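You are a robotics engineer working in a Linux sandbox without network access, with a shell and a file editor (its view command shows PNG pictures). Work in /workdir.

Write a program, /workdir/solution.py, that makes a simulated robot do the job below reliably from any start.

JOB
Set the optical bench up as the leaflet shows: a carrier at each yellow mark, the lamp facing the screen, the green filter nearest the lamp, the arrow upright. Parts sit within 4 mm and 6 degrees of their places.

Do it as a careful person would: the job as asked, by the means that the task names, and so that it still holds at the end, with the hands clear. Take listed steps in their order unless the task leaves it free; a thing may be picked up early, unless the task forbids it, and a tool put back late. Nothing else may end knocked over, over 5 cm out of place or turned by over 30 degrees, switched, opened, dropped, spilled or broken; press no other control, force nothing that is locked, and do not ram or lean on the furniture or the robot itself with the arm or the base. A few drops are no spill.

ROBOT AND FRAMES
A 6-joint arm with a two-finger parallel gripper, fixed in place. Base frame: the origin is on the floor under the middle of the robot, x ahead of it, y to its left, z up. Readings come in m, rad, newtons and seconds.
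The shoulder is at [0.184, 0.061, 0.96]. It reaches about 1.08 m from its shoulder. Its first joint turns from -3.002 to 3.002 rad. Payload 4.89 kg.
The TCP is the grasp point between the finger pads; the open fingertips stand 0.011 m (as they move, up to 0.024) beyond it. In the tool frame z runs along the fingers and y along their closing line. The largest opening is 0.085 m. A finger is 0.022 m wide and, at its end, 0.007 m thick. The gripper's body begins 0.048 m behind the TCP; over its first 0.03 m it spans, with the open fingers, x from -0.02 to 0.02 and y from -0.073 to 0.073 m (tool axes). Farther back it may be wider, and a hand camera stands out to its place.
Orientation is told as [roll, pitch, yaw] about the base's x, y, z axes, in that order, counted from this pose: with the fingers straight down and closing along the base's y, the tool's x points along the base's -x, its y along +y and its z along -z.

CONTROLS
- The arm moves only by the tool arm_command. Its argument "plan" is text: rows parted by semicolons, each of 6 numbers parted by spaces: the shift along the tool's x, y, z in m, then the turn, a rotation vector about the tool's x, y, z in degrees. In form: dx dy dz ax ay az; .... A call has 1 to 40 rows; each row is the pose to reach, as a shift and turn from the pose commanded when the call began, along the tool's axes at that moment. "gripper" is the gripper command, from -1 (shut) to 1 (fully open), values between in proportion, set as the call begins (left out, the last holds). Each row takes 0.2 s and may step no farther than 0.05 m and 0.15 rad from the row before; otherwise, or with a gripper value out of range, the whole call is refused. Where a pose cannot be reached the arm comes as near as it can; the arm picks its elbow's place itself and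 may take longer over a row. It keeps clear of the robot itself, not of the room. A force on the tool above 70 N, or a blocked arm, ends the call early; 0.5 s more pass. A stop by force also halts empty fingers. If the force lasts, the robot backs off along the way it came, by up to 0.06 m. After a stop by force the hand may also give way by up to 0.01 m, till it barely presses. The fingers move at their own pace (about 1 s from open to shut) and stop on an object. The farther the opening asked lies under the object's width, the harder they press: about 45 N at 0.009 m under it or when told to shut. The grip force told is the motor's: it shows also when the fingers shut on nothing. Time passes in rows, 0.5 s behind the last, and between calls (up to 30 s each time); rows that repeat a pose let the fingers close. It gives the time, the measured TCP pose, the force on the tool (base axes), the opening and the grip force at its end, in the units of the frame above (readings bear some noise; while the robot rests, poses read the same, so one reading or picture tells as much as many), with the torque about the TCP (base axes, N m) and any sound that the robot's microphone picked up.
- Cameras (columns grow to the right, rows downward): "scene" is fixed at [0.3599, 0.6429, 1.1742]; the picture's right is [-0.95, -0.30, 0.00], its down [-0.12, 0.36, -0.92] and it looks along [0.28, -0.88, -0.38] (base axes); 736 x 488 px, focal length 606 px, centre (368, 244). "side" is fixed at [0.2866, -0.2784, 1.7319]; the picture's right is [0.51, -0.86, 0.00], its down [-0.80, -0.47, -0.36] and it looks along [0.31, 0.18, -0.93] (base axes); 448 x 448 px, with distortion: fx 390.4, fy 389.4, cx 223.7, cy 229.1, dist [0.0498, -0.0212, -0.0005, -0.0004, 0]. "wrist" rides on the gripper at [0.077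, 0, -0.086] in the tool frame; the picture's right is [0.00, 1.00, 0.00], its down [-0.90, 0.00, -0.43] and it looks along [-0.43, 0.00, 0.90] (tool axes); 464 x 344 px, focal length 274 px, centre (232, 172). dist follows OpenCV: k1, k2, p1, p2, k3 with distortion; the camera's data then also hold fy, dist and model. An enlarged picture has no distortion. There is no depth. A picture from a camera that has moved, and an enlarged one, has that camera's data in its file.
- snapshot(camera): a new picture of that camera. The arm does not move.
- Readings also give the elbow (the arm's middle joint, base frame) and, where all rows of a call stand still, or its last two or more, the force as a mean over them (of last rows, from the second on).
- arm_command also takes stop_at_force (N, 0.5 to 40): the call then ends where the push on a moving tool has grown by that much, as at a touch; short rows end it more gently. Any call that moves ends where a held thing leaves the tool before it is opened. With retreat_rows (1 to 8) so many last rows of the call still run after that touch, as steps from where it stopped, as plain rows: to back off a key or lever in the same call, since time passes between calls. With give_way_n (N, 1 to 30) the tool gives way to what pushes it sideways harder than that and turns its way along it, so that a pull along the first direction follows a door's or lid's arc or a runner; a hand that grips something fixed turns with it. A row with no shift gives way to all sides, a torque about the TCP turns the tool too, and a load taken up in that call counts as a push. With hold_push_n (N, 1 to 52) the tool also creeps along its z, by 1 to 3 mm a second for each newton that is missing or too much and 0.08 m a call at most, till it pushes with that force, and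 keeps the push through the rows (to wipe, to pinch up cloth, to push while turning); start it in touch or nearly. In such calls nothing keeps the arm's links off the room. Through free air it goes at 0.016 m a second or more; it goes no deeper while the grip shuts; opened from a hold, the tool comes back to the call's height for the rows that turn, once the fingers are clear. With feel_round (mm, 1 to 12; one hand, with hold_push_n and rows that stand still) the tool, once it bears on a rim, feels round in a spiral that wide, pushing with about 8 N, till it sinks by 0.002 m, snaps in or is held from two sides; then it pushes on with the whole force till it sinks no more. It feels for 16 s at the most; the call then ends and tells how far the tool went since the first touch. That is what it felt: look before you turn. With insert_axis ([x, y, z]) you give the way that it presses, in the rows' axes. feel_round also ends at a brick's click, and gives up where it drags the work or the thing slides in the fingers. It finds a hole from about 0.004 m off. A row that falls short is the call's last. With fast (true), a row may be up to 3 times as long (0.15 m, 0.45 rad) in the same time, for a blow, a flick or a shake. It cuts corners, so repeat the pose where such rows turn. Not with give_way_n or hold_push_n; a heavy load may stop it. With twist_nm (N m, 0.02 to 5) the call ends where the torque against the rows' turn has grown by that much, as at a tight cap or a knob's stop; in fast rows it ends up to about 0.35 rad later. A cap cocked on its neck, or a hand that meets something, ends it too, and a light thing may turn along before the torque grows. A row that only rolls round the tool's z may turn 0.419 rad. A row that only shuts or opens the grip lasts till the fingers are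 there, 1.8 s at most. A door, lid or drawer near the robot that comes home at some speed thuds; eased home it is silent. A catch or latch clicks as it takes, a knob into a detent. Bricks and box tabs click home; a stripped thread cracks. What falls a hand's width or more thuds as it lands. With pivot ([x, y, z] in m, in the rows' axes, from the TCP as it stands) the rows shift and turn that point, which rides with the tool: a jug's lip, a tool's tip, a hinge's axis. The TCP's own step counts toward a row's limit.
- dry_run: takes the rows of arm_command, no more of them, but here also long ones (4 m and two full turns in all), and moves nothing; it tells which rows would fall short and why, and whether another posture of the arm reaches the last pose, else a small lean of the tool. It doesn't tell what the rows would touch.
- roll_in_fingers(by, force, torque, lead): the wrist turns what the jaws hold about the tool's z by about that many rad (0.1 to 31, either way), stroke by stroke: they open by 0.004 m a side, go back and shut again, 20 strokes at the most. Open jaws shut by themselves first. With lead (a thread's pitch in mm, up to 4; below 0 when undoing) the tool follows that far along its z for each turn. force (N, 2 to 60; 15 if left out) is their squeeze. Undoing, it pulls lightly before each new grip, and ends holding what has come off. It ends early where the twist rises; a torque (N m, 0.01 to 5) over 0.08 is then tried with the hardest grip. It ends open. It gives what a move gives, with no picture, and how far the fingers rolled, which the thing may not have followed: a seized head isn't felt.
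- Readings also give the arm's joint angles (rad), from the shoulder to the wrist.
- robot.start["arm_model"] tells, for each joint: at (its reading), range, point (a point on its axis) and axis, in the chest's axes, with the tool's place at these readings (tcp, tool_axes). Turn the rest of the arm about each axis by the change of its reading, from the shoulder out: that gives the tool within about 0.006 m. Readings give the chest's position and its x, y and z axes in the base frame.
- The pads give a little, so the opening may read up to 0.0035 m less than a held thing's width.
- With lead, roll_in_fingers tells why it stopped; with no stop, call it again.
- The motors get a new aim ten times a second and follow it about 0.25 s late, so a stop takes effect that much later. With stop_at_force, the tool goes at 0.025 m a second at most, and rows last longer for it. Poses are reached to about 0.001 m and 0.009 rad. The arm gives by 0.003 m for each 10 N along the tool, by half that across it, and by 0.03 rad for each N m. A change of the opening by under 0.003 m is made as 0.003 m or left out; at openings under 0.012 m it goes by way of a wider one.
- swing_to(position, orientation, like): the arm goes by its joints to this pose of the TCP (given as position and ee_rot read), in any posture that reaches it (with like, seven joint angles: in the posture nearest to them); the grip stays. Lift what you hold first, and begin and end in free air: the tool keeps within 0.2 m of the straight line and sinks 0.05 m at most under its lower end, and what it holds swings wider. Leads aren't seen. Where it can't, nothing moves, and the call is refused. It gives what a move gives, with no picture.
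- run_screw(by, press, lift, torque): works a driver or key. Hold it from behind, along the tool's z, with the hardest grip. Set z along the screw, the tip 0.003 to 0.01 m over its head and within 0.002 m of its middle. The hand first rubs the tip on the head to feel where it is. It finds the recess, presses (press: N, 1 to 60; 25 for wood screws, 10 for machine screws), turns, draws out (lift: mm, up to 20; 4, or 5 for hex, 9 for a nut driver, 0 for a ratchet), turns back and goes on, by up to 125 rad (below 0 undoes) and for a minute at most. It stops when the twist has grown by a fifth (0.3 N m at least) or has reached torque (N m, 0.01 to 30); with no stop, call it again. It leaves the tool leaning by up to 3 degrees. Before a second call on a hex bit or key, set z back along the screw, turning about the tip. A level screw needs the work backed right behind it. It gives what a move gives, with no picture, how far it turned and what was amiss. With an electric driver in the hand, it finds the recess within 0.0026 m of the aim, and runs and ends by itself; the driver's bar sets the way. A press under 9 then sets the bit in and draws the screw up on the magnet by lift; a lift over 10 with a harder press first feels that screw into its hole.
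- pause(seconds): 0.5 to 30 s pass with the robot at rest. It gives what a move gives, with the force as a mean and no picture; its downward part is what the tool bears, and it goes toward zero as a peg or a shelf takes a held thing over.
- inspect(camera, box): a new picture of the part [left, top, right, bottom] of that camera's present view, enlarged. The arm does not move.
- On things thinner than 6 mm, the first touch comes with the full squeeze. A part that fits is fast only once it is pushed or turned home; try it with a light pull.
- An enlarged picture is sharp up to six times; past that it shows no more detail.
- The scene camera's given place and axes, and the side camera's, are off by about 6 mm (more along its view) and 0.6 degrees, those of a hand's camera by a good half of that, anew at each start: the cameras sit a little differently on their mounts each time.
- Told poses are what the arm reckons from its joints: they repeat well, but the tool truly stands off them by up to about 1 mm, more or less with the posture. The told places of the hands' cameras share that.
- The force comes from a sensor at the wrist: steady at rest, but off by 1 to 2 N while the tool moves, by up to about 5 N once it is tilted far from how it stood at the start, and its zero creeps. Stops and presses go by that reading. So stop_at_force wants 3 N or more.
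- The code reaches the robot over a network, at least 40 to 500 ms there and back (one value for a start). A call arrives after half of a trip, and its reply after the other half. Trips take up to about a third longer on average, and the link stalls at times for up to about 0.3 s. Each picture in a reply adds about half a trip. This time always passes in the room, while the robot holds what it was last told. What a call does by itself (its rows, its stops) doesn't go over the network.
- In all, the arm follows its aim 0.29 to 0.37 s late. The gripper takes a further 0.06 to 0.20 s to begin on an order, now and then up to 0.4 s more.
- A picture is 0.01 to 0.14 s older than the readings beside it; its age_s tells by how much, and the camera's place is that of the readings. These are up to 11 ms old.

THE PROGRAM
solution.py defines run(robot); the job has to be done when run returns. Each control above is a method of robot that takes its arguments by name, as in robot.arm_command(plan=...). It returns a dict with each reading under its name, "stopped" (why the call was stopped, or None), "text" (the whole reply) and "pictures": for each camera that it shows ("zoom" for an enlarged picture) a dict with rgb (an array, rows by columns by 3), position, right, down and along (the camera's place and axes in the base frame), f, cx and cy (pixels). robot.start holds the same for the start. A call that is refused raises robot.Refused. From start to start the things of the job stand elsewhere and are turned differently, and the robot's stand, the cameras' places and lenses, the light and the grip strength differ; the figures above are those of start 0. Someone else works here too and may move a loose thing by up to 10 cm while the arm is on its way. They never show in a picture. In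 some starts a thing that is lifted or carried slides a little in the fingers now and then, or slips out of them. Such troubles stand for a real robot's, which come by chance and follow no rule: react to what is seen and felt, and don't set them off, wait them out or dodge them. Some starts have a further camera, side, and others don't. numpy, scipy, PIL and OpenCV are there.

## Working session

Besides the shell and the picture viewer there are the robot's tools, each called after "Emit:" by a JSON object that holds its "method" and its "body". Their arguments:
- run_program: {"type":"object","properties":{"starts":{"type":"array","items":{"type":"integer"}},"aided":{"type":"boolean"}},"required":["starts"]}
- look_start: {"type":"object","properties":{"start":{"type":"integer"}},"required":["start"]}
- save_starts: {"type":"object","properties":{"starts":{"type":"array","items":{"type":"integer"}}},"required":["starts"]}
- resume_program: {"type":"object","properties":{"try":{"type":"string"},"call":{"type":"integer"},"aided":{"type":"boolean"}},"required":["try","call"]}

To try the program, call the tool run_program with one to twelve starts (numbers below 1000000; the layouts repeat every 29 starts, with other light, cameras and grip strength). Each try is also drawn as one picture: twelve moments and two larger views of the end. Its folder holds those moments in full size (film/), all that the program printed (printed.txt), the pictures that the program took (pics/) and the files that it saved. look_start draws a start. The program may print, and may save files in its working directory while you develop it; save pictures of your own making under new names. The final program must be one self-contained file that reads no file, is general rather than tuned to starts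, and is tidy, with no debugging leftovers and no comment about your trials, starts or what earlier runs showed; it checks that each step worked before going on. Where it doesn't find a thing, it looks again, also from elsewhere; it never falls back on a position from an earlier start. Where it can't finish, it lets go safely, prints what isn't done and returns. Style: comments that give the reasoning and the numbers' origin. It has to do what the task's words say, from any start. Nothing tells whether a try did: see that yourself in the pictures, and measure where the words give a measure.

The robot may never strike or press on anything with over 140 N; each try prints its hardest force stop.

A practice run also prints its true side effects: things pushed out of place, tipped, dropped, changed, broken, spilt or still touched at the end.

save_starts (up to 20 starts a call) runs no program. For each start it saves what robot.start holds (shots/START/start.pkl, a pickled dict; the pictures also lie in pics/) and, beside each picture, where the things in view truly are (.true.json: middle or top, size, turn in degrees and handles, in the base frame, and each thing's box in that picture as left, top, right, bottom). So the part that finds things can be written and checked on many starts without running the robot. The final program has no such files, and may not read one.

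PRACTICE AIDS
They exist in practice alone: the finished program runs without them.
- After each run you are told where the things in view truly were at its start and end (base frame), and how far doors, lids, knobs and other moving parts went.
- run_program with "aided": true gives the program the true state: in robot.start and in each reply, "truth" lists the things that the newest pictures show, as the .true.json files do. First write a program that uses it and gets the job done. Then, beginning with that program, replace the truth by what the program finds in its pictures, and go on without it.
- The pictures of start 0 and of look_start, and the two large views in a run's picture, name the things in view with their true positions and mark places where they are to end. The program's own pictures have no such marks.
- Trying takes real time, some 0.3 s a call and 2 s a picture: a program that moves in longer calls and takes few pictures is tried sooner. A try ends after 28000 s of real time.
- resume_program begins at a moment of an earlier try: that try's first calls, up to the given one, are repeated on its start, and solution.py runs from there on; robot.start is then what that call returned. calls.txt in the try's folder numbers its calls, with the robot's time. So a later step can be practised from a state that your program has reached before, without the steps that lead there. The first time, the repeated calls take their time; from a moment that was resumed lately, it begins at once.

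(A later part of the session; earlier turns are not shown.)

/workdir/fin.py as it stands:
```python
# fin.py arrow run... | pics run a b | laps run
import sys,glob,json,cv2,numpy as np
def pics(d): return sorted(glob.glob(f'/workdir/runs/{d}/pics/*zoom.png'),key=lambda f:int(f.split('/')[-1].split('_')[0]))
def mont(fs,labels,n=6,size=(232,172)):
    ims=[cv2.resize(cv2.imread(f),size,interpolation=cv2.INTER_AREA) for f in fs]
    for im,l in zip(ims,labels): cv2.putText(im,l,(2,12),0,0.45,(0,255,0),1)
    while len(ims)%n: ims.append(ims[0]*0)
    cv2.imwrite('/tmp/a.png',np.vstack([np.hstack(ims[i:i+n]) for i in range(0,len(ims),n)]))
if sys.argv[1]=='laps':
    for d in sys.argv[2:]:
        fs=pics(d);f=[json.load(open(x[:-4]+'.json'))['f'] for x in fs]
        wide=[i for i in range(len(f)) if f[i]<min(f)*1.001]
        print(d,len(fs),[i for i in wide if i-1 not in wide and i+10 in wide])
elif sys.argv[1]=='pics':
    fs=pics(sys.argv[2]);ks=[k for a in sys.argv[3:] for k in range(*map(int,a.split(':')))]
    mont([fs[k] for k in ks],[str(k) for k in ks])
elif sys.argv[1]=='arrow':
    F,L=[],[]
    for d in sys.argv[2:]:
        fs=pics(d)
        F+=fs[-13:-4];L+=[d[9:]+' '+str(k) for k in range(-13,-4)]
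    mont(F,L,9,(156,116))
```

View /tmp/a.png

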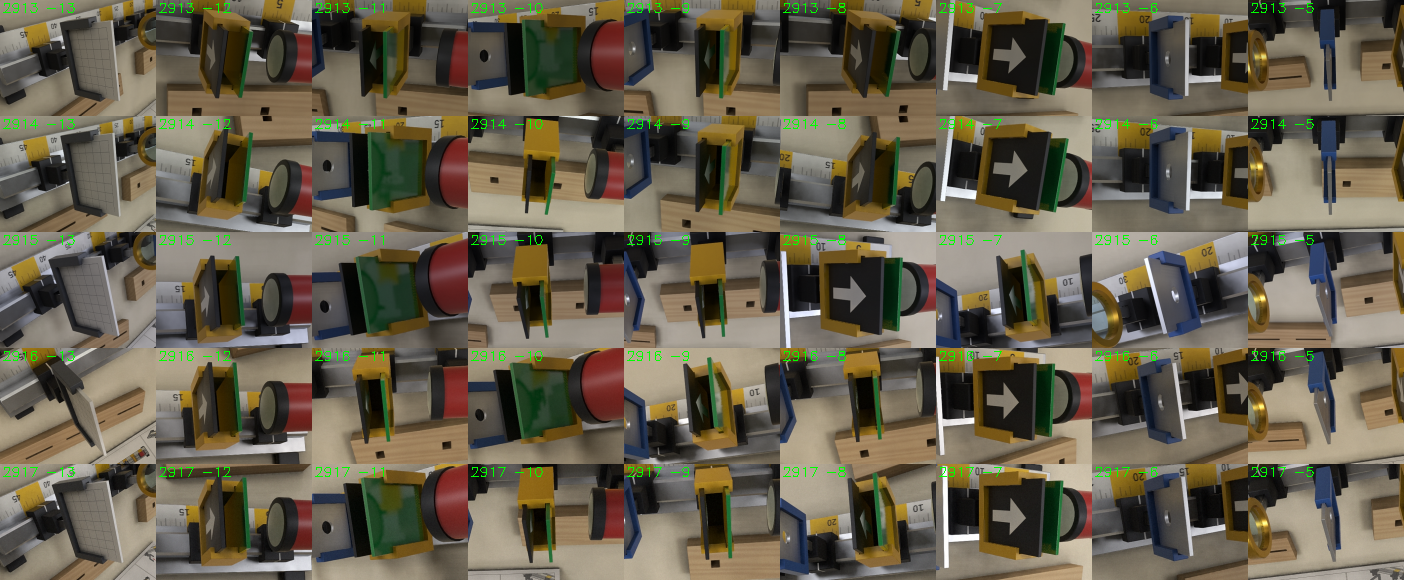

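```bash
cd /workdir && ls runs/028_start2914 && head -70 runs/028_start2914/calls.txt | cut -c1-220; python3 fin.py laps $(ls runs | grep -E '^02[78]')
```

```text
calls.txt
film
film.png
pics
printed.txt
solution.py
1 7.2 s arm_command
2 7.4 s inspect
3 9.8 s arm_command
4 9.9 s inspect
5 12.5 s arm_command
6 12.6 s inspect
7 15.0 s arm_command
8 15.2 s inspect
9 17.8 s arm_command
10 17.9 s inspect
11 20.5 s arm_command
12 20.6 s inspect
13 24.5 s arm_command
14 24.6 s inspect
15 27.3 s arm_command
16 27.4 s inspect
17 30.0 s arm_command
18 30.2 s inspect
19 32.6 s arm_command
20 32.7 s inspect
21 35.3 s arm_command
22 35.5 s inspect
23 38.1 s arm_command
24 38.2 s inspect
25 40.6 s arm_command
26 40.7 s inspect
27 43.3 s arm_command
28 43.5 s inspect
29 64.5 s arm_command
30 64.6 s inspect
31 68.0 s arm_command
32 68.2 s inspect
33 71.0 s arm_command
34 71.1 s inspect
35 76.3 s arm_command
36 76.5 s inspect
37 80.3 s arm_command
38 80.5 s inspect
39 83.8 s arm_command
40 83.9 s inspect
41 88.2 s arm_command
42 88.3 s inspect
43 91.8 s arm_command
44 91.9 s inspect
45 94.8 s arm_command
46 94.9 s inspect
47 130.5 s arm_command
48 130.6 s inspect
49 133.3 s arm_command
50 133.4 s inspect
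51 136.9 s arm_command
52 137.0 s inspect
53 140.3 s arm_command
54 143.6 s arm_command
55 143.7 s inspect
56 146.8 s arm_command
57 146.9 s inspect
58 148.9 s arm_command
59 151.7 s arm_command
60 151.8 s inspect
61 154.8 s arm_command
62 156.8 s arm_command
63 157.7 s arm_command
64 159.2 s arm_command
65 164.4 s arm_command
66 164.5 s inspect
67 167.0 s arm_command
68 167.1 s inspect
69 169.6 s arm_command
70 169.7 s inspect
027_start2904 270 [0, 41]
027_start2906 256 [0]
027_start2907 256 [0]
027_start2909 256 [0]
027_start2912 298 [0, 115]
028_start2913 266 [0]
028_start2914 293 [0, 29, 64]
028_start2915 250 [0]
028_start2916 278 [0, 48]
028_start2917 280 [0, 102]
```

```bash
cd /workdir && python3 fin.py pics 028_start2914 23:32 50:68 && cp /tmp/a.png /tmp/a1.png && python3 fin.py pics 028_start2916 38:50 62:68 && cp /tmp/a.png /tmp/a2.png && python3 fin.py pics 028_start2917 92:104 116:122 && cp /tmp/a.png /tmp/a3.png
```

```text
(no output)
```

View /tmp/a1.png

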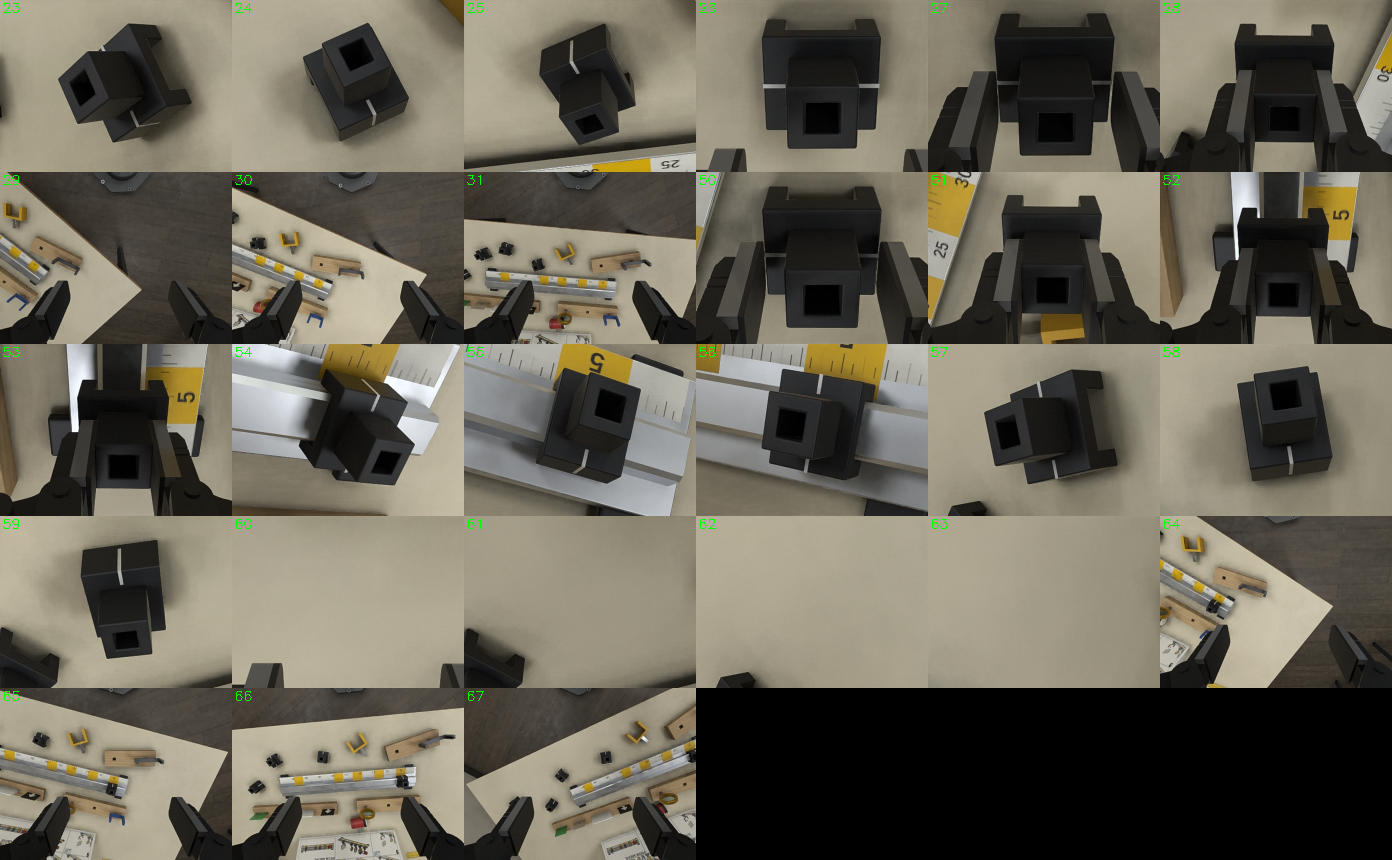

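View /tmp/a2.png

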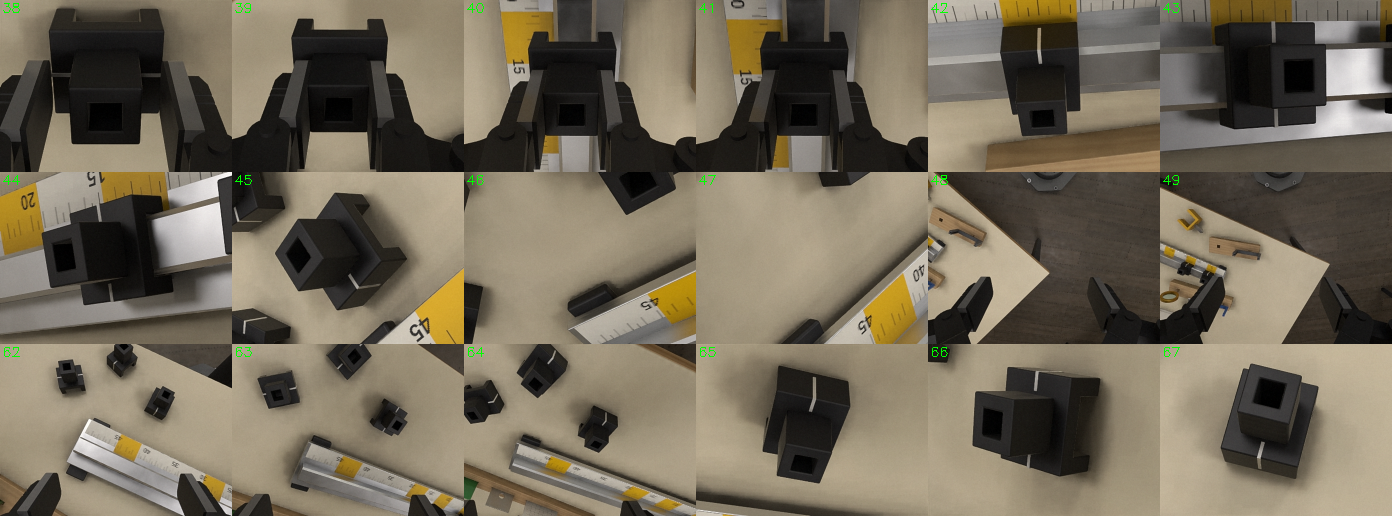

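View /tmp/a3.png

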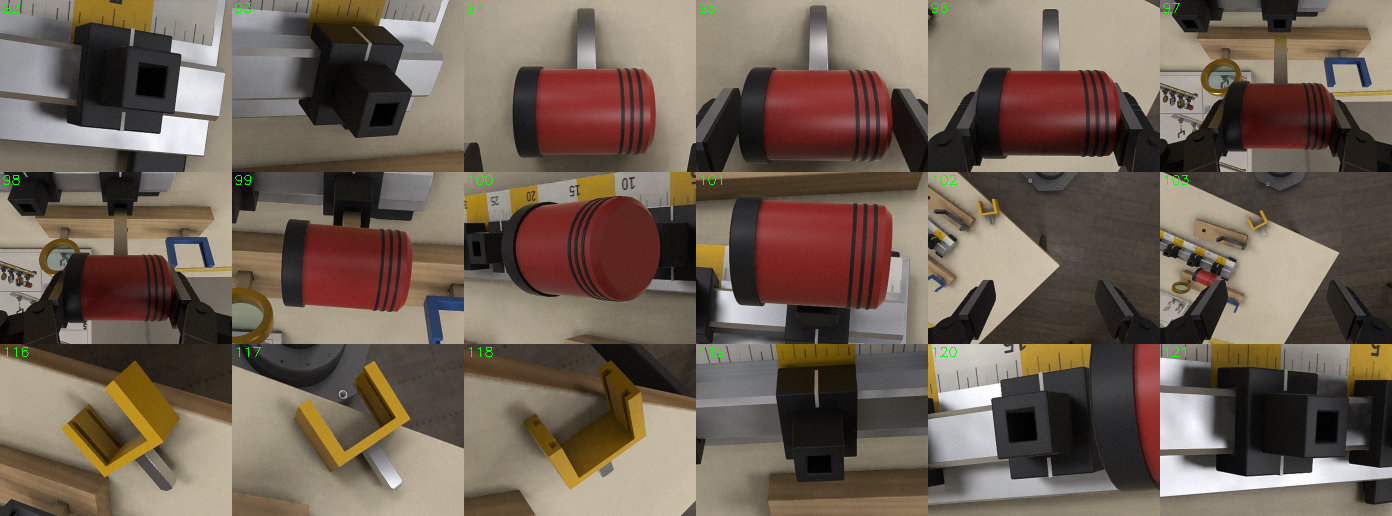

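Emit:
{"method": "run_program", "body": {"starts": [2918,2919,2920,2921,2922]}}

```text
start 2918: the program ran to its end; ended at 1340 s after 601 calls; force stops 0; side effects: none; picture: runs/029_start2918/film.png
truly, at the start (base frame, m): bench rail middle [0.643, -0.055, 0.757], turned -91.0 degrees; rail carrier middle [0.521, -0.041, 0.762], turned -120.0 degrees; rail carrier middle [0.539, -0.172, 0.762], turned -63.0 degrees; rail carrier middle [0.479, -0.259, 0.762], turned 79.0 degrees; rail carrier middle [0.49, -0.339, 0.762], turned -112.0 degrees; rail carrier middle [0.618, -0.416, 0.762], turned -11.0 degrees; single frame middle [0.748, 0.206, 0.784], turned -89.0 degrees; bench lamp middle [0.829, 0.127, 0.756], turned 7.0 degrees; mounted lens middle [0.75, 0.024, 0.791], turned -89.0 degrees; wide frame middle [0.495, 0.178, 0.784], turned -79.0 degrees; double frame middle [0.582, 0.3, 0.754], turned -142.0 degrees; arrow target middle [0.828, -0.105, 0.771], turned -98.0 degrees; picture screen middle [0.815, -0.199, 0.773], turned -98.0 degrees; aperture plate middle [0.802, -0.293, 0.771], turned -98.0 degrees; colour filter middle [0.793, -0.372, 0.771], turned -98.0 degrees; post holder middle [0.505, 0.123, 0.752], turned -79.0 degrees
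truly, at the end (base frame, m): bench rail middle [0.643, -0.055, 0.757], turned -91.0 degrees; rail carrier middle [0.651, 0.144, 0.784], turned -91.0 degrees; rail carrier middle [0.65, 0.064, 0.784], turned -91.0 degrees; rail carrier middle [0.648, -0.015, 0.784], turned 89.0 degrees; rail carrier middle [0.647, -0.085, 0.784], turned -91.0 degrees; rail carrier middle [0.643, -0.235, 0.784], turned -91.0 degrees; single frame middle [0.648, -0.015, 0.823], turned 179.0 degrees; bench lamp middle [0.651, 0.143, 0.828], turned -1.0 degrees; mounted lens middle [0.647, -0.086, 0.83], turned 179.0 degrees; wide frame middle [0.643, -0.235, 0.823], turned 179.0 degrees; double frame middle [0.65, 0.065, 0.823], turned 178.0 degrees; arrow target middle [0.65, 0.056, 0.852], turned 178.0 degrees; picture screen middle [0.644, -0.234, 0.854], turned 179.0 degrees; aperture plate middle [0.648, -0.015, 0.852], turned 179.0 degrees; colour filter middle [0.65, 0.074, 0.852], turned 178.0 degrees

start 2919: the program ran to its end; ended at 1280 s after 645 calls; force stops 0; side effects: none; picture: runs/029_start2919/film.png
truly, at the start (base frame, m): bench rail middle [0.745, -0.024, 0.757], turned -91.0 degrees; rail carrier middle [0.643, -0.1, 0.762], turned 157.0 degrees; rail carrier middle [0.592, -0.022, 0.762], turned 164.0 degrees; rail carrier middle [0.582, -0.199, 0.762], turned 164.0 degrees; rail carrier middle [0.593, -0.323, 0.762], turned -84.0 degrees; rail carrier middle [0.68, -0.45, 0.762], turned -150.0 degrees; single frame middle [0.855, 0.252, 0.784], turned -90.0 degrees; bench lamp middle [0.927, 0.188, 0.756], turned -73.0 degrees; mounted lens middle [0.855, 0.07, 0.791], turned -90.0 degrees; wide frame middle [0.607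, 0.276, 0.784], turned -102.0 degrees; double frame middle [0.615, 0.062, 0.754], turned 61.0 degrees; arrow target middle [0.921, -0.044, 0.771], turned -105.0 degrees; picture screen middle [0.896, -0.136, 0.773], turned -105.0 degrees; aperture plate middle [0.871, -0.227, 0.771], turned -105.0 degrees; colour filter middle [0.851, -0.305, 0.771], turned -105.0 degrees
truly, at the end (base frame, m): bench rail middle [0.745, -0.024, 0.757], turned -91.0 degrees; rail carrier middle [0.751, 0.095, 0.784], turned 89.0 degrees; rail carrier middle [0.751, 0.176, 0.784], turned -91.0 degrees; rail carrier middle [0.749, 0.017, 0.784], turned 89.0 degrees; rail carrier middle [0.749, -0.055, 0.784], turned -91.0 degrees; rail carrier middle [0.747, -0.204, 0.784], turned 89.0 degrees; single frame middle [0.749, 0.017, 0.823], turned 179.0 degrees; bench lamp middle [0.751, 0.173, 0.828], turned -1.0 degrees; mounted lens middle [0.749, -0.055, 0.83], turned 179.0 degrees; wide frame middle [0.747, -0.204, 0.823], turned 180.0 degrees; double frame middle [0.751, 0.095, 0.823], turned 180.0 degrees; arrow target middle [0.751, 0.086, 0.852], turned 180.0 degrees; picture screen middle [0.747, -0.204, 0.854], turned 180.0 degrees; aperture plate middle [0.749, 0.017, 0.852], turned 179.0 degrees; colour filter middle [0.751, 0.104, 0.852], turned 180.0 degrees

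start 2920: the program ran to its end; ended at 1205 s after 594 calls; force stops 0; side effects: none; picture: runs/029_start2920/film.png
truly, at the start (base frame, m): bench rail middle [0.746, -0.198, 0.757], turned -91.0 degrees; rail carrier middle [0.614, -0.126, 0.762], turned -37.0 degrees; rail carrier middle [0.641, -0.37, 0.762], turned -119.0 degrees; rail carrier middle [0.55, -0.392, 0.762], turned 4.0 degrees; rail carrier middle [0.652, -0.436, 0.762], turned -12.0 degrees; rail carrier middle [0.682, -0.571, 0.762], turned -55.0 degrees; single frame middle [0.855, 0.052, 0.784], turned -90.0 degrees; bench lamp middle [0.91, -0.135, 0.765], turned -137.0 degrees; mounted lens middle [0.855, -0.13, 0.791], turned -90.0 degrees; wide frame middle [0.628, 0.087, 0.784], turned -92.0 degrees; double frame middle [0.592, -0.276, 0.754], turned 72.0 degrees; arrow target middle [0.857, -0.286, 0.771], turned -82.0 degrees; picture screen middle [0.871, -0.38, 0.773], turned -82.0 degrees; aperture plate middle [0.885, -0.474, 0.771], turned -82.0 degrees; colour filter middle [0.898, -0.553, 0.771], turned -82.0 degrees; post holder middle [0.626, 0.031, 0.752], turned -92.0 degrees
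truly, at the end (base frame, m): bench rail middle [0.746, -0.198, 0.757], turned -91.0 degrees; rail carrier middle [0.752, 0.002, 0.784], turned -91.0 degrees; rail carrier middle [0.752, -0.079, 0.784], turned -91.0 degrees; rail carrier middle [0.751, -0.157, 0.784], turned -90.0 degrees; rail carrier middle [0.75, -0.228, 0.784], turned -91.0 degrees; rail carrier middle [0.749, -0.378, 0.784], turned -90.0 degrees; single frame middle [0.751, -0.157, 0.823], turned 180.0 degrees; bench lamp middle [0.752, 0.0, 0.828], turned -1.0 degrees; mounted lens middle [0.751, -0.228, 0.83], turned 179.0 degrees; wide frame middle [0.749, -0.378, 0.823], turned 180.0 degrees; double frame middle [0.752, -0.079, 0.823], turned 179.0 degrees; arrow target middle [0.752, -0.088, 0.852], turned 179.0 degrees; picture screen middle [0.748, -0.378, 0.854], turned 180.0 degrees; aperture plate middle [0.75, -0.157, 0.852], turned 180.0 degrees; colour filter middle [0.752, -0.069, 0.852], turned 179.0 degrees

start 2921: the program ran to its end; ended at 1256 s after 578 calls; force stops 0; side effects: none; picture: runs/029_start2921/film.png
truly, at the start (base frame, m): bench rail middle [0.721, -0.06, 0.757], turned -90.0 degrees; rail carrier middle [0.629, -0.059, 0.762], turned -171.0 degrees; rail carrier middle [0.572, -0.188, 0.762], turned 101.0 degrees; rail carrier middle [0.577, -0.122, 0.762], turned 96.0 degrees; rail carrier middle [0.754, -0.362, 0.762], turned -58.0 degrees; rail carrier middle [0.6, -0.351, 0.762], turned -84.0 degrees; single frame middle [0.893, 0.293, 0.784], turned -106.0 degrees; bench lamp middle [0.865, 0.205, 0.789], turned -106.0 degrees; mounted lens middle [0.844, 0.118, 0.791], turned -106.0 degrees; wide frame middle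 [0.59, 0.205, 0.784], turned -90.0 degrees; double frame middle [0.718, 0.354, 0.754], turned -104.0 degrees; arrow target middle [0.896, 0.024, 0.771], turned -91.0 degrees; picture screen middle [0.894, -0.071, 0.773], turned -91.0 degrees; aperture plate middle [0.892, -0.166, 0.771], turned -91.0 degrees; colour filter middle [0.892, -0.246, 0.771], turned -91.0 degrees; post holder middle [0.591, 0.149, 0.752], turned -90.0 degrees
truly, at the end (base frame, m): bench rail middle [0.721, -0.06, 0.757], turned -90.0 degrees; rail carrier middle [0.726, 0.14, 0.784], turned -90.0 degrees; rail carrier middle [0.726, -0.02, 0.784], turned 89.0 degrees; rail carrier middle [0.726, 0.06, 0.784], turned 90.0 degrees; rail carrier middle [0.724, -0.241, 0.784], turned -90.0 degrees; rail carrier middle [0.725, -0.09, 0.784], turned -90.0 degrees; single frame middle [0.726, -0.02, 0.823], turned 179.0 degrees; bench lamp middle [0.727, 0.138, 0.828], turned 0.0 degrees; mounted lens middle [0.725, -0.09, 0.83], turned 180.0 degrees; wide frame middle [0.723, -0.241, 0.823], turned 179.0 degrees; double frame middle [0.726, 0.06, 0.823], turned 180.0 degrees; arrow target middle [0.726, 0.052, 0.852], turned 180.0 degrees; picture screen middle [0.723, -0.24, 0.854], turned 179.0 degrees; aperture plate middle [0.725, -0.019, 0.852], turned 179.0 degrees; colour filter middle [0.727, 0.069, 0.852], turned 180.0 degrees

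start 2922: the program ran to its end; ended at 1179 s after 596 calls; force stops 0; side effects: none; picture: runs/029_start2922/film.png
truly, at the start (base frame, m): bench rail middle [0.761, -0.194, 0.757], turned -90.0 degrees; rail carrier middle [0.653, -0.204, 0.762], turned 63.0 degrees; rail carrier middle [0.638, -0.28, 0.762], turned -35.0 degrees; rail carrier middle [0.597, -0.378, 0.762], turned -127.0 degrees; rail carrier middle [0.564, -0.461, 0.762], turned -22.0 degrees; rail carrier middle [0.675, -0.485, 0.762], turned 174.0 degrees; single frame middle [0.855, 0.102, 0.784], turned -90.0 degrees; bench lamp middle [0.943, -0.03, 0.756], turned 163.0 degrees; mounted lens middle [0.855, -0.08, 0.791], turned -90.0 degrees; wide frame middle [0.641, 0.003, 0.784], turned -86.0 degrees; double frame middle [0.584, -0.004, 0.754], turned -26.0 degrees; arrow target middle [0.872, -0.243, 0.771], turned -88.0 degrees; picture screen middle [0.875, -0.338, 0.773], turned -88.0 degrees; aperture plate middle [0.878, -0.433, 0.771], turned -88.0 degrees; colour filter middle [0.882, -0.513, 0.771], turned -88.0 degrees; post holder middle [0.645, -0.053, 0.752], turned -86.0 degrees
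truly, at the end (base frame, m): bench rail middle [0.761, -0.194, 0.757], turned -90.0 degrees; rail carrier middle [0.764, 0.006, 0.784], turned 90.0 degrees; rail carrier middle [0.765, -0.074, 0.784], turned -90.0 degrees; rail carrier middle [0.765, -0.153, 0.784], turned -90.0 degrees; rail carrier middle [0.765, -0.223, 0.784], turned -90.0 degrees; rail carrier middle [0.765, -0.374, 0.784], turned 90.0 degrees; single frame middle [0.765, -0.153, 0.823], turned -180.0 degrees; bench lamp middle [0.764, 0.004, 0.828], turned 0.0 degrees; mounted lens middle [0.765, -0.223, 0.83], turned 180.0 degrees; wide frame middle [0.765, -0.374, 0.823], turned 180.0 degrees; double frame middle [0.765, -0.074, 0.823], turned -180.0 degrees; arrow target middle [0.766, -0.082, 0.852], turned -179.0 degrees; picture screen middle [0.765, -0.373, 0.854], turned 180.0 degrees; aperture plate middle [0.764, -0.153, 0.852], turned -180.0 degrees; colour filter middle [0.765, -0.064, 0.852], turned -179.0 degrees
```

```bash
cd /workdir && for r in $(ls runs | grep ^029); do echo == $r; cat runs/$r/printed.txt | tail -20; done; python3 fin.py laps $(ls runs | grep ^029); python3 fin.py arrow $(ls runs | grep ^029); cp /tmp/a.png /tmp/a1.png
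```

```text
== 029_start2918
== 029_start2919
== 029_start2920
== 029_start2921
== 029_start2922
029_start2918 256 [0]
029_start2919 278 [0, 51]
029_start2920 256 [0]
029_start2921 246 [0]
029_start2922 256 [0]
```

View /tmp/a1.png

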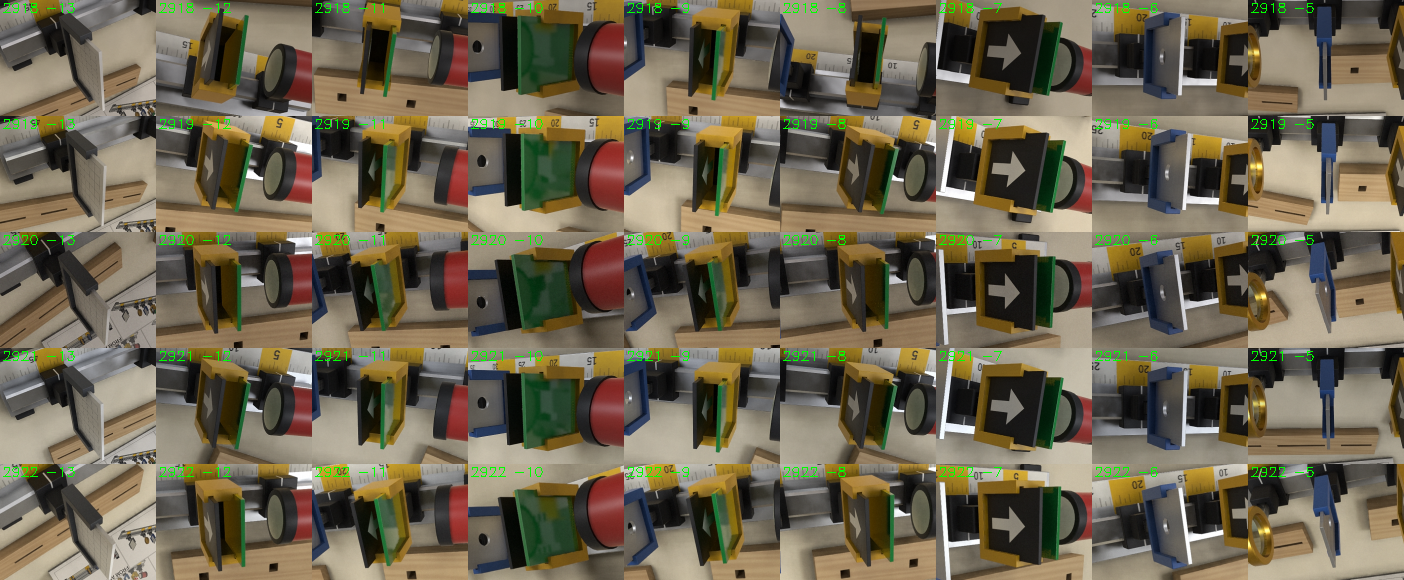

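View /workdir/runs/029_start2919/film.png

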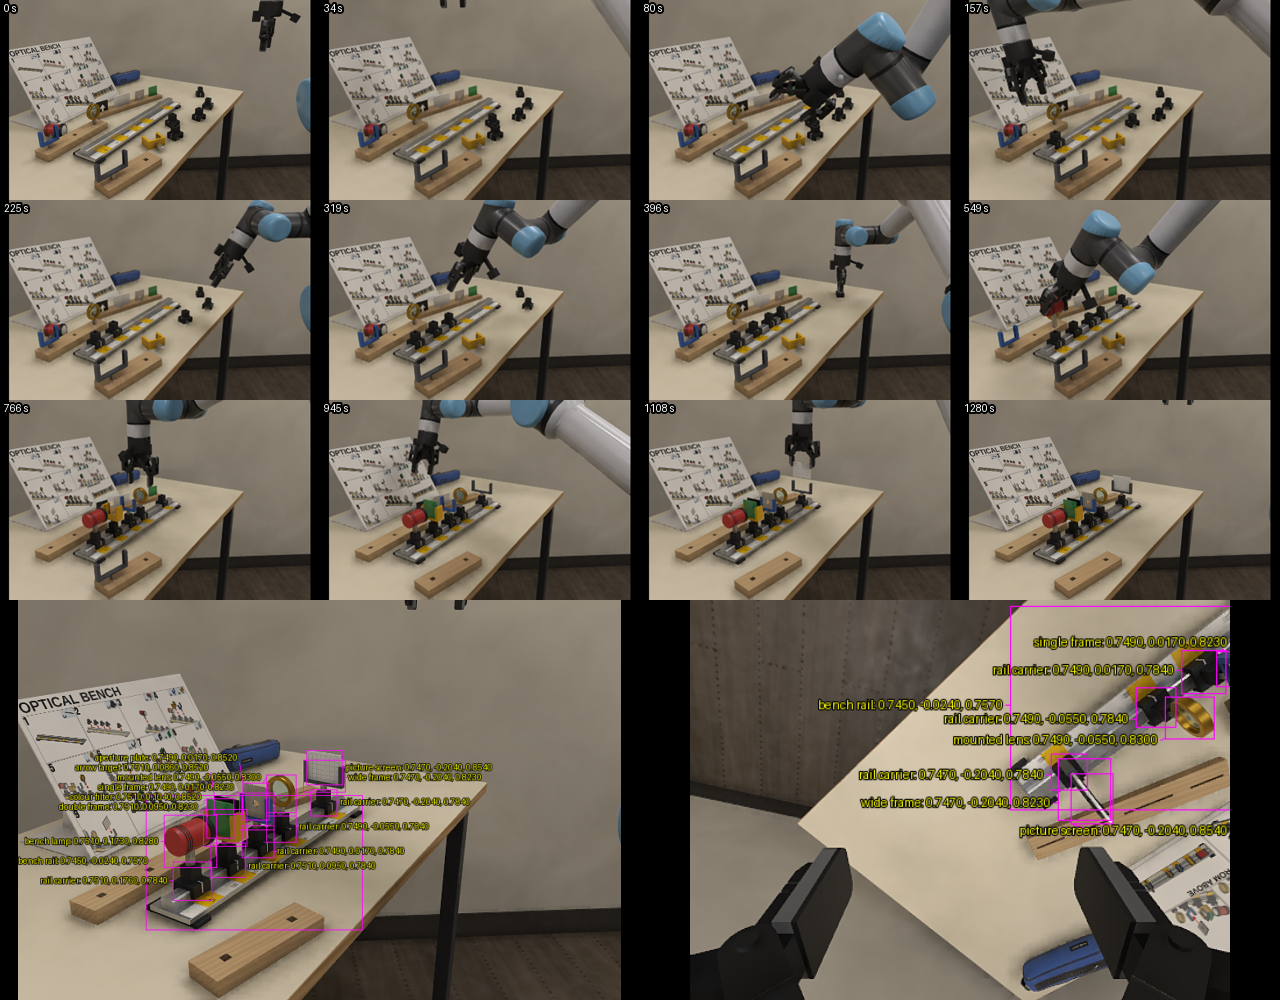

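Emit:
{"method": "run_program", "body": {"starts": [2923,2925,2927,2928,2937]}}

```text
start 2923: the program ran to its end; ended at 1108 s after 604 calls; force stops 0; side effects: none; picture: runs/030_start2923/film.png
truly, at the start (base frame, m): bench rail middle [0.801, -0.22, 0.757], turned -89.0 degrees; rail carrier middle [0.676, -0.27, 0.762], turned -155.0 degrees; rail carrier middle [0.663, -0.362, 0.762], turned -79.0 degrees; rail carrier middle [0.654, -0.426, 0.762], turned -118.0 degrees; rail carrier middle [0.636, -0.502, 0.762], turned -51.0 degrees; rail carrier middle [0.732, -0.55, 0.762], turned 62.0 degrees; single frame middle [0.911, 0.075, 0.784], turned -93.0 degrees; bench lamp middle [0.954, -0.035, 0.766], turned -159.0 degrees; mounted lens middle [0.902, -0.107, 0.791], turned -93.0 degrees; wide frame middle [0.688, -0.056, 0.784], turned -112.0 degrees; double frame middle [0.681, 0.09, 0.754], turned -165.0 degrees; arrow target middle [0.914, -0.265, 0.771], turned -84.0 degrees; picture screen middle [0.925, -0.36, 0.773], turned -84.0 degrees; aperture plate middle [0.935, -0.454, 0.771], turned -84.0 degrees; colour filter middle [0.945, -0.533, 0.771], turned -84.0 degrees; post holder middle [0.667, -0.108, 0.752], turned -112.0 degrees
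truly, at the end (base frame, m): bench rail middle [0.801, -0.22, 0.757], turned -89.0 degrees; rail carrier middle [0.8, -0.019, 0.784], turned 92.0 degrees; rail carrier middle [0.802, -0.1, 0.784], turned -89.0 degrees; rail carrier middle [0.804, -0.18, 0.784], turned -89.0 degrees; rail carrier middle [0.806, -0.25, 0.784], turned -88.0 degrees; rail carrier middle [0.81, -0.4, 0.784], turned 91.0 degrees; single frame middle [0.804, -0.18, 0.823], turned -179.0 degrees; bench lamp middle [0.8, -0.022, 0.828], turned 2.0 degrees; mounted lens middle [0.806, -0.25, 0.83], turned -178.0 degrees; wide frame middle [0.81, -0.4, 0.823], turned -179.0 degrees; double frame middle [0.802, -0.1, 0.823], turned -179.0 degrees; arrow target middle [0.802, -0.109, 0.852], turned -179.0 degrees; picture screen middle [0.81, -0.4, 0.854], turned -179.0 degrees; aperture plate middle [0.804, -0.18, 0.852], turned -179.0 degrees; colour filter middle [0.802, -0.091, 0.852], turned -179.0 degrees

start 2925: the program ran to its end; ended at 1390 s after 622 calls; force stops 0; side effects: none; picture: runs/030_start2925/film.png
truly, at the start (base frame, m): bench rail middle [0.652, -0.119, 0.757], turned -88.0 degrees; rail carrier middle [0.492, -0.044, 0.762], turned -175.0 degrees; rail carrier middle [0.544, -0.12, 0.762], turned -2.0 degrees; rail carrier middle [0.479, -0.279, 0.762], turned -176.0 degrees; rail carrier middle [0.534, -0.404, 0.762], turned 88.0 degrees; rail carrier middle [0.485, -0.495, 0.762], turned 98.0 degrees; single frame middle [0.758, 0.222, 0.784], turned -88.0 degrees; bench lamp middle [0.811, 0.171, 0.765], turned -114.0 degrees; mounted lens middle [0.764, 0.04, 0.791], turned -88.0 degrees; wide frame middle [0.52, 0.182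, 0.784], turned -93.0 degrees; double frame middle [0.464, -0.15, 0.754], turned 13.0 degrees; arrow target middle [0.765, -0.109, 0.771], turned -90.0 degrees; picture screen middle [0.766, -0.204, 0.773], turned -90.0 degrees; aperture plate middle [0.767, -0.299, 0.771], turned -90.0 degrees; colour filter middle [0.769, -0.379, 0.771], turned -90.0 degrees; post holder middle [0.517, 0.126, 0.752], turned -93.0 degrees
truly, at the end (base frame, m): bench rail middle [0.652, -0.119, 0.757], turned -88.0 degrees; rail carrier middle [0.65, 0.081, 0.784], turned 92.0 degrees; rail carrier middle [0.652, 0.001, 0.784], turned -88.0 degrees; rail carrier middle [0.654, -0.079, 0.784], turned 92.0 degrees; rail carrier middle [0.656, -0.149, 0.784], turned 92.0 degrees; rail carrier middle [0.661, -0.3, 0.784], turned 92.0 degrees; single frame middle [0.654, -0.079, 0.823], turned -178.0 degrees; bench lamp middle [0.649, 0.079, 0.828], turned 2.0 degrees; mounted lens middle [0.657, -0.149, 0.83], turned -178.0 degrees; wide frame middle [0.661, -0.3, 0.823], turned -178.0 degrees; double frame middle [0.652, 0.001, 0.823], turned -179.0 degrees; arrow target middle [0.653, -0.008, 0.852], turned -179.0 degrees; picture screen middle [0.661, -0.3, 0.854], turned -178.0 degrees; aperture plate middle [0.654, -0.078, 0.852], turned -178.0 degrees; colour filter middle [0.652, 0.01, 0.852], turned -179.0 degrees

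start 2927: the program ran to its end; ended at 1336 s after 650 calls; force stops 0; side effects: none; picture: runs/030_start2927/film.png
truly, at the start (base frame, m): bench rail middle [0.698, -0.098, 0.757], turned -90.0 degrees; rail carrier middle [0.563, -0.144, 0.762], turned 27.0 degrees; rail carrier middle [0.597, -0.244, 0.762], turned -102.0 degrees; rail carrier middle [0.53, -0.301, 0.762], turned -149.0 degrees; rail carrier middle [0.639, -0.43, 0.762], turned -113.0 degrees; rail carrier middle [0.534, -0.536, 0.762], turned 161.0 degrees; single frame middle [0.8, 0.201, 0.784], turned -91.0 degrees; bench lamp middle [0.857, 0.057, 0.771], turned 135.0 degrees; mounted lens middle [0.796, 0.019, 0.791], turned -91.0 degrees; wide frame middle [0.59, 0.263, 0.784], turned -88.0 degrees; double frame middle [0.738, 0.283, 0.754], turned 89.0 degrees; arrow target middle [0.874, -0.101, 0.771], turned -99.0 degrees; picture screen middle [0.858, -0.195, 0.773], turned -99.0 degrees; aperture plate middle [0.843, -0.289, 0.771], turned -99.0 degrees; colour filter middle [0.832, -0.368, 0.771], turned -99.0 degrees
truly, at the end (base frame, m): bench rail middle [0.698, -0.098, 0.757], turned -90.0 degrees; rail carrier middle [0.702, 0.101, 0.784], turned 90.0 degrees; rail carrier middle [0.702, 0.021, 0.784], turned -90.0 degrees; rail carrier middle [0.702, -0.059, 0.784], turned 90.0 degrees; rail carrier middle [0.703, -0.128, 0.784], turned -90.0 degrees; rail carrier middle [0.703, -0.279, 0.784], turned 90.0 degrees; single frame middle [0.702, -0.058, 0.823], turned 180.0 degrees; bench lamp middle [0.702, 0.099, 0.828], turned 0.0 degrees; mounted lens middle [0.703, -0.128, 0.83], turned -180.0 degrees; wide frame middle [0.703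, -0.278, 0.823], turned 179.0 degrees; double frame middle [0.703, 0.021, 0.823], turned 180.0 degrees; arrow target middle [0.703, 0.013, 0.852], turned 180.0 degrees; picture screen middle [0.703, -0.278, 0.854], turned 179.0 degrees; aperture plate middle [0.702, -0.058, 0.852], turned 180.0 degrees; colour filter middle [0.702, 0.031, 0.852], turned 180.0 degrees
carrier 1: the carrier 1 is no longer where it was

start 2928: the program ran to its end; ended at 1318 s after 641 calls; force stops 0; side effects: none; picture: runs/030_start2928/film.png
truly, at the start (base frame, m): bench rail middle [0.63, -0.206, 0.757], turned -88.0 degrees; rail carrier middle [0.484, -0.089, 0.762], turned 61.0 degrees; rail carrier middle [0.513, -0.219, 0.762], turned 6.0 degrees; rail carrier middle [0.497, -0.282, 0.762], turned 94.0 degrees; rail carrier middle [0.524, -0.459, 0.762], turned -17.0 degrees; rail carrier middle [0.516, -0.566, 0.762], turned -161.0 degrees; single frame middle [0.751, 0.125, 0.784], turned -95.0 degrees; bench lamp middle [0.814, 0.014, 0.756], turned 74.0 degrees; mounted lens middle [0.736, -0.056, 0.791], turned -95.0 degrees; wide frame middle [0.512, 0.13, 0.784], turned -84.0 degrees; double frame middle [0.609, 0.21, 0.754], turned -56.0 degrees; arrow target middle [0.768, -0.151, 0.771], turned -79.0 degrees; picture screen middle [0.786, -0.244, 0.773], turned -79.0 degrees; aperture plate middle [0.803, -0.338, 0.771], turned -79.0 degrees; colour filter middle [0.82, -0.416, 0.771], turned -79.0 degrees; post holder middle [0.517, 0.074, 0.752], turned -84.0 degrees
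truly, at the end (base frame, m): bench rail middle [0.63, -0.206, 0.757], turned -88.0 degrees; rail carrier middle [0.626, -0.006, 0.784], turned 92.0 degrees; rail carrier middle [0.629, -0.085, 0.784], turned -88.0 degrees; rail carrier middle [0.633, -0.165, 0.784], turned 92.0 degrees; rail carrier middle [0.635, -0.236, 0.784], turned -88.0 degrees; rail carrier middle [0.641, -0.385, 0.784], turned 92.0 degrees; single frame middle [0.633, -0.165, 0.823], turned -178.0 degrees; bench lamp middle [0.626, -0.007, 0.828], turned 2.0 degrees; mounted lens middle [0.635, -0.236, 0.83], turned 2.0 degrees; wide frame middle [0.641, -0.385, 0.823], turned -178.0 degrees; double frame middle [0.629, -0.085, 0.823], turned -177.0 degrees; arrow target middle [0.63, -0.094, 0.852], turned -177.0 degrees; picture screen middle [0.641, -0.385, 0.854], turned -178.0 degrees; aperture plate middle [0.633, -0.165, 0.852], turned -178.0 degrees; colour filter middle [0.629, -0.076, 0.852], turned -177.0 degrees

start 2937: the program ran to its end; ended at 1366 s after 661 calls; force stops 0; side effects: none; picture: runs/030_start2937/film.png
truly, at the start (base frame, m): bench rail middle [0.601, -0.103, 0.757], turned -90.0 degrees; rail carrier middle [0.494, -0.141, 0.762], turned -32.0 degrees; rail carrier middle [0.463, -0.238, 0.762], turned -110.0 degrees; rail carrier middle [0.426, -0.347, 0.762], turned 169.0 degrees; rail carrier middle [0.505, -0.372, 0.762], turned -31.0 degrees; rail carrier middle [0.67, -0.468, 0.762], turned -102.0 degrees; single frame middle [0.708, 0.185, 0.784], turned -91.0 degrees; bench lamp middle [0.768, 0.06, 0.765], turned -163.0 degrees; mounted lens middle [0.703, 0.003, 0.791], turned -91.0 degrees; wide frame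 middle [0.448, 0.165, 0.784], turned -87.0 degrees; double frame middle [0.589, 0.286, 0.754], turned 94.0 degrees; arrow target middle [0.735, -0.095, 0.771], turned -84.0 degrees; picture screen middle [0.746, -0.19, 0.773], turned -84.0 degrees; aperture plate middle [0.756, -0.284, 0.771], turned -84.0 degrees; colour filter middle [0.766, -0.364, 0.771], turned -84.0 degrees; post holder middle [0.452, 0.109, 0.752], turned -87.0 degrees
truly, at the end (base frame, m): bench rail middle [0.601, -0.103, 0.757], turned -90.0 degrees; rail carrier middle [0.604, 0.096, 0.784], turned -90.0 degrees; rail carrier middle [0.605, 0.016, 0.784], turned -90.0 degrees; rail carrier middle [0.605, -0.064, 0.784], turned 90.0 degrees; rail carrier middle [0.605, -0.134, 0.784], turned -90.0 degrees; rail carrier middle [0.606, -0.283, 0.784], turned -90.0 degrees; single frame middle [0.605, -0.064, 0.823], turned -180.0 degrees; bench lamp middle [0.603, 0.094, 0.828], turned 0.0 degrees; mounted lens middle [0.605, -0.135, 0.83], turned -180.0 degrees; wide frame middle [0.606, -0.283, 0.823], turned 180.0 degrees; double frame middle [0.605, 0.017, 0.823], turned -180.0 degrees; arrow target middle [0.605, 0.008, 0.852], turned 180.0 degrees; picture screen middle [0.606, -0.283, 0.854], turned 180.0 degrees; aperture plate middle [0.605, -0.064, 0.852], turned -180.0 degrees; colour filter middle [0.605, 0.026, 0.852], turned 180.0 degrees; plate holder middle [0.751, -0.229, 0.748], turned -84.0 degrees
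filter: the arm was stopped on its way
```

```bash
cd /workdir && md5sum solution.py final_b.py runs/030_*/solution.py && for r in $(ls runs | grep ^030); do echo == $r; cat runs/$r/printed.txt | tail -20; done; python3 fin.py laps $(ls runs | grep ^030); python3 fin.py arrow $(ls runs | grep ^030); cp /tmp/a.png /tmp/a1.png
```

```text
ab5c7649e9c8fc69d6e9ab4221209b0a  solution.py
ab5c7649e9c8fc69d6e9ab4221209b0a  final_b.py
ab5c7649e9c8fc69d6e9ab4221209b0a  runs/030_start2923/solution.py
ab5c7649e9c8fc69d6e9ab4221209b0a  runs/030_start2925/solution.py
ab5c7649e9c8fc69d6e9ab4221209b0a  runs/030_start2927/solution.py
ab5c7649e9c8fc69d6e9ab4221209b0a  runs/030_start2928/solution.py
ab5c7649e9c8fc69d6e9ab4221209b0a  runs/030_start2937/solution.py
== 030_start2923
== 030_start2925
== 030_start2927
carrier 1: the carrier 1 is no longer where it was
== 030_start2928
== 030_start2937
filter: the arm was stopped on its way
030_start2923 256 [0]
030_start2925 266 [0, 84]
030_start2927 282 [0, 30]
030_start2928 270 [0]
030_start2937 285 [0, 167]
```

View /tmp/a1.png

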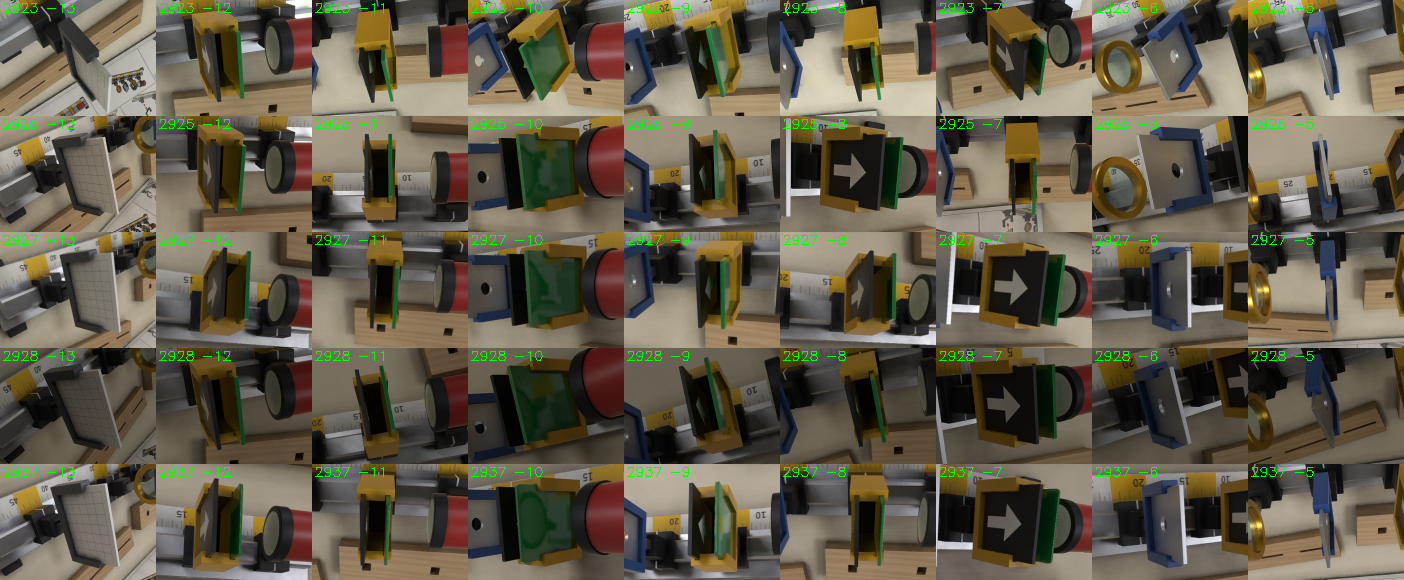

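View /workdir/runs/030_start2937/film.png

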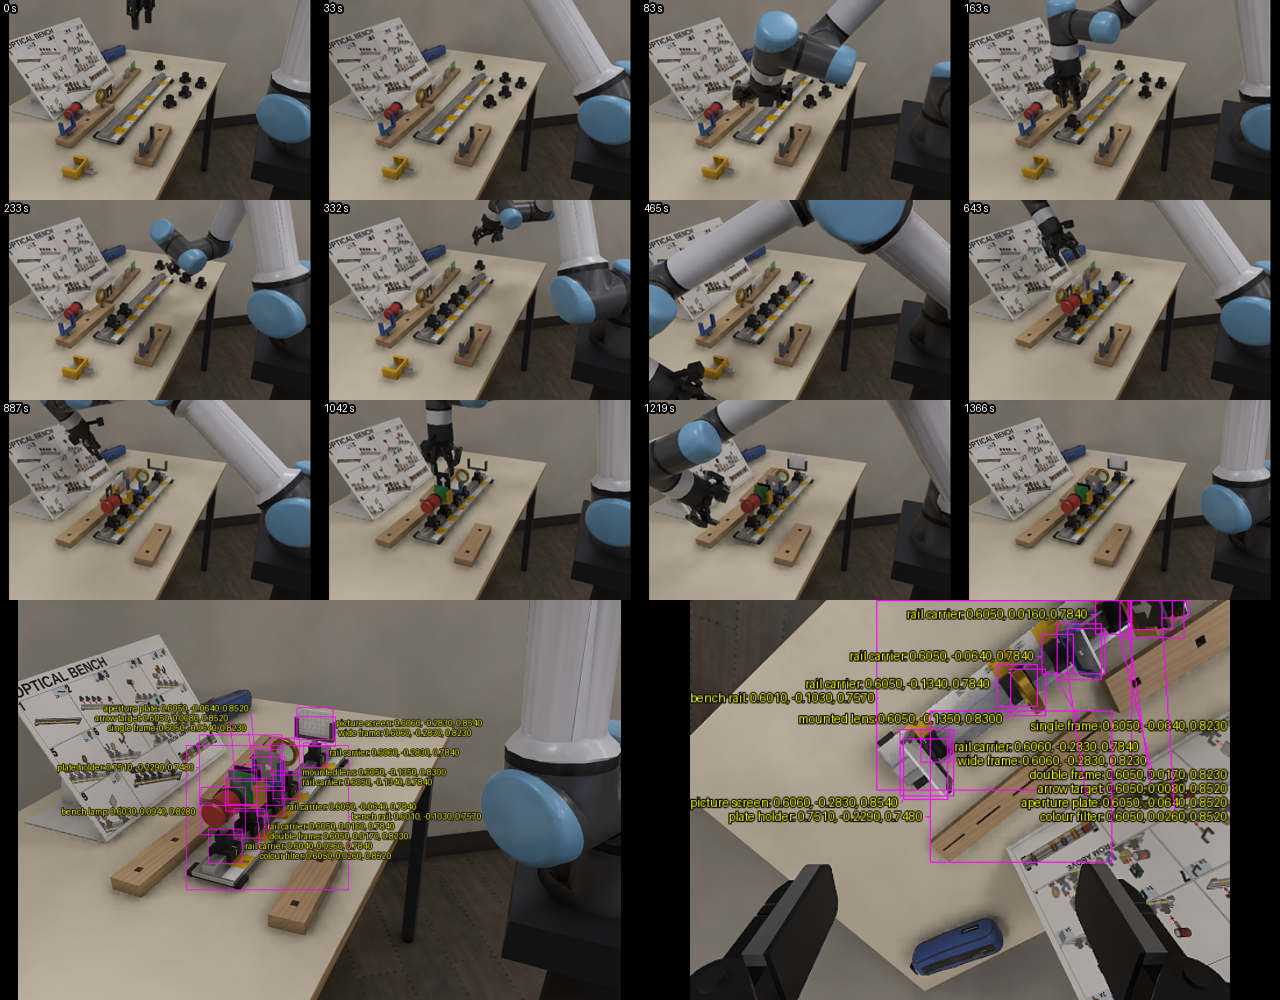

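```bash
cd /workdir && python3 fin.py pics 030_start2937 160:169 181:202 && cp /tmp/a.png /tmp/a1.png && python3 fin.py pics 029_start2919 43:53 65:67 && cp /tmp/a.png /tmp/b1.png && python3 fin.py pics 030_start2925 76:86 98:100 && cp /tmp/a.png /tmp/b2.png && python3 fin.py pics 030_start2927 22:32 44:46 && cp /tmp/a.png /tmp/b3.png && python3 -c "
import cv2,numpy as np
cv2.imwrite('/tmp/a2.png',np.vstack([cv2.imread(f'/tmp/b{i}.png') for i in (1,2,3)]))"; grep -n -i "lens" solution.py | head -40
```

```text
655:def lens_shape():
841:        Thing("lens", lens_shape(), "yellow", across(0, 56) + rim + BY_THE_POST, "post",
1818:        self.lens = robot.start["pictures"]["wrist"]
1821:        self.view(self.lens)
1846:        size = np.array(self.lens["rgb"].shape[1::-1])
1850:            pixels = local[:, :2] / np.maximum(local[:, 2:], 0.02) * self.lens["f"] + size / 2
1912:    "lens": "carrier 4", "wide frame": "carrier 5", "filter": "double frame",
```

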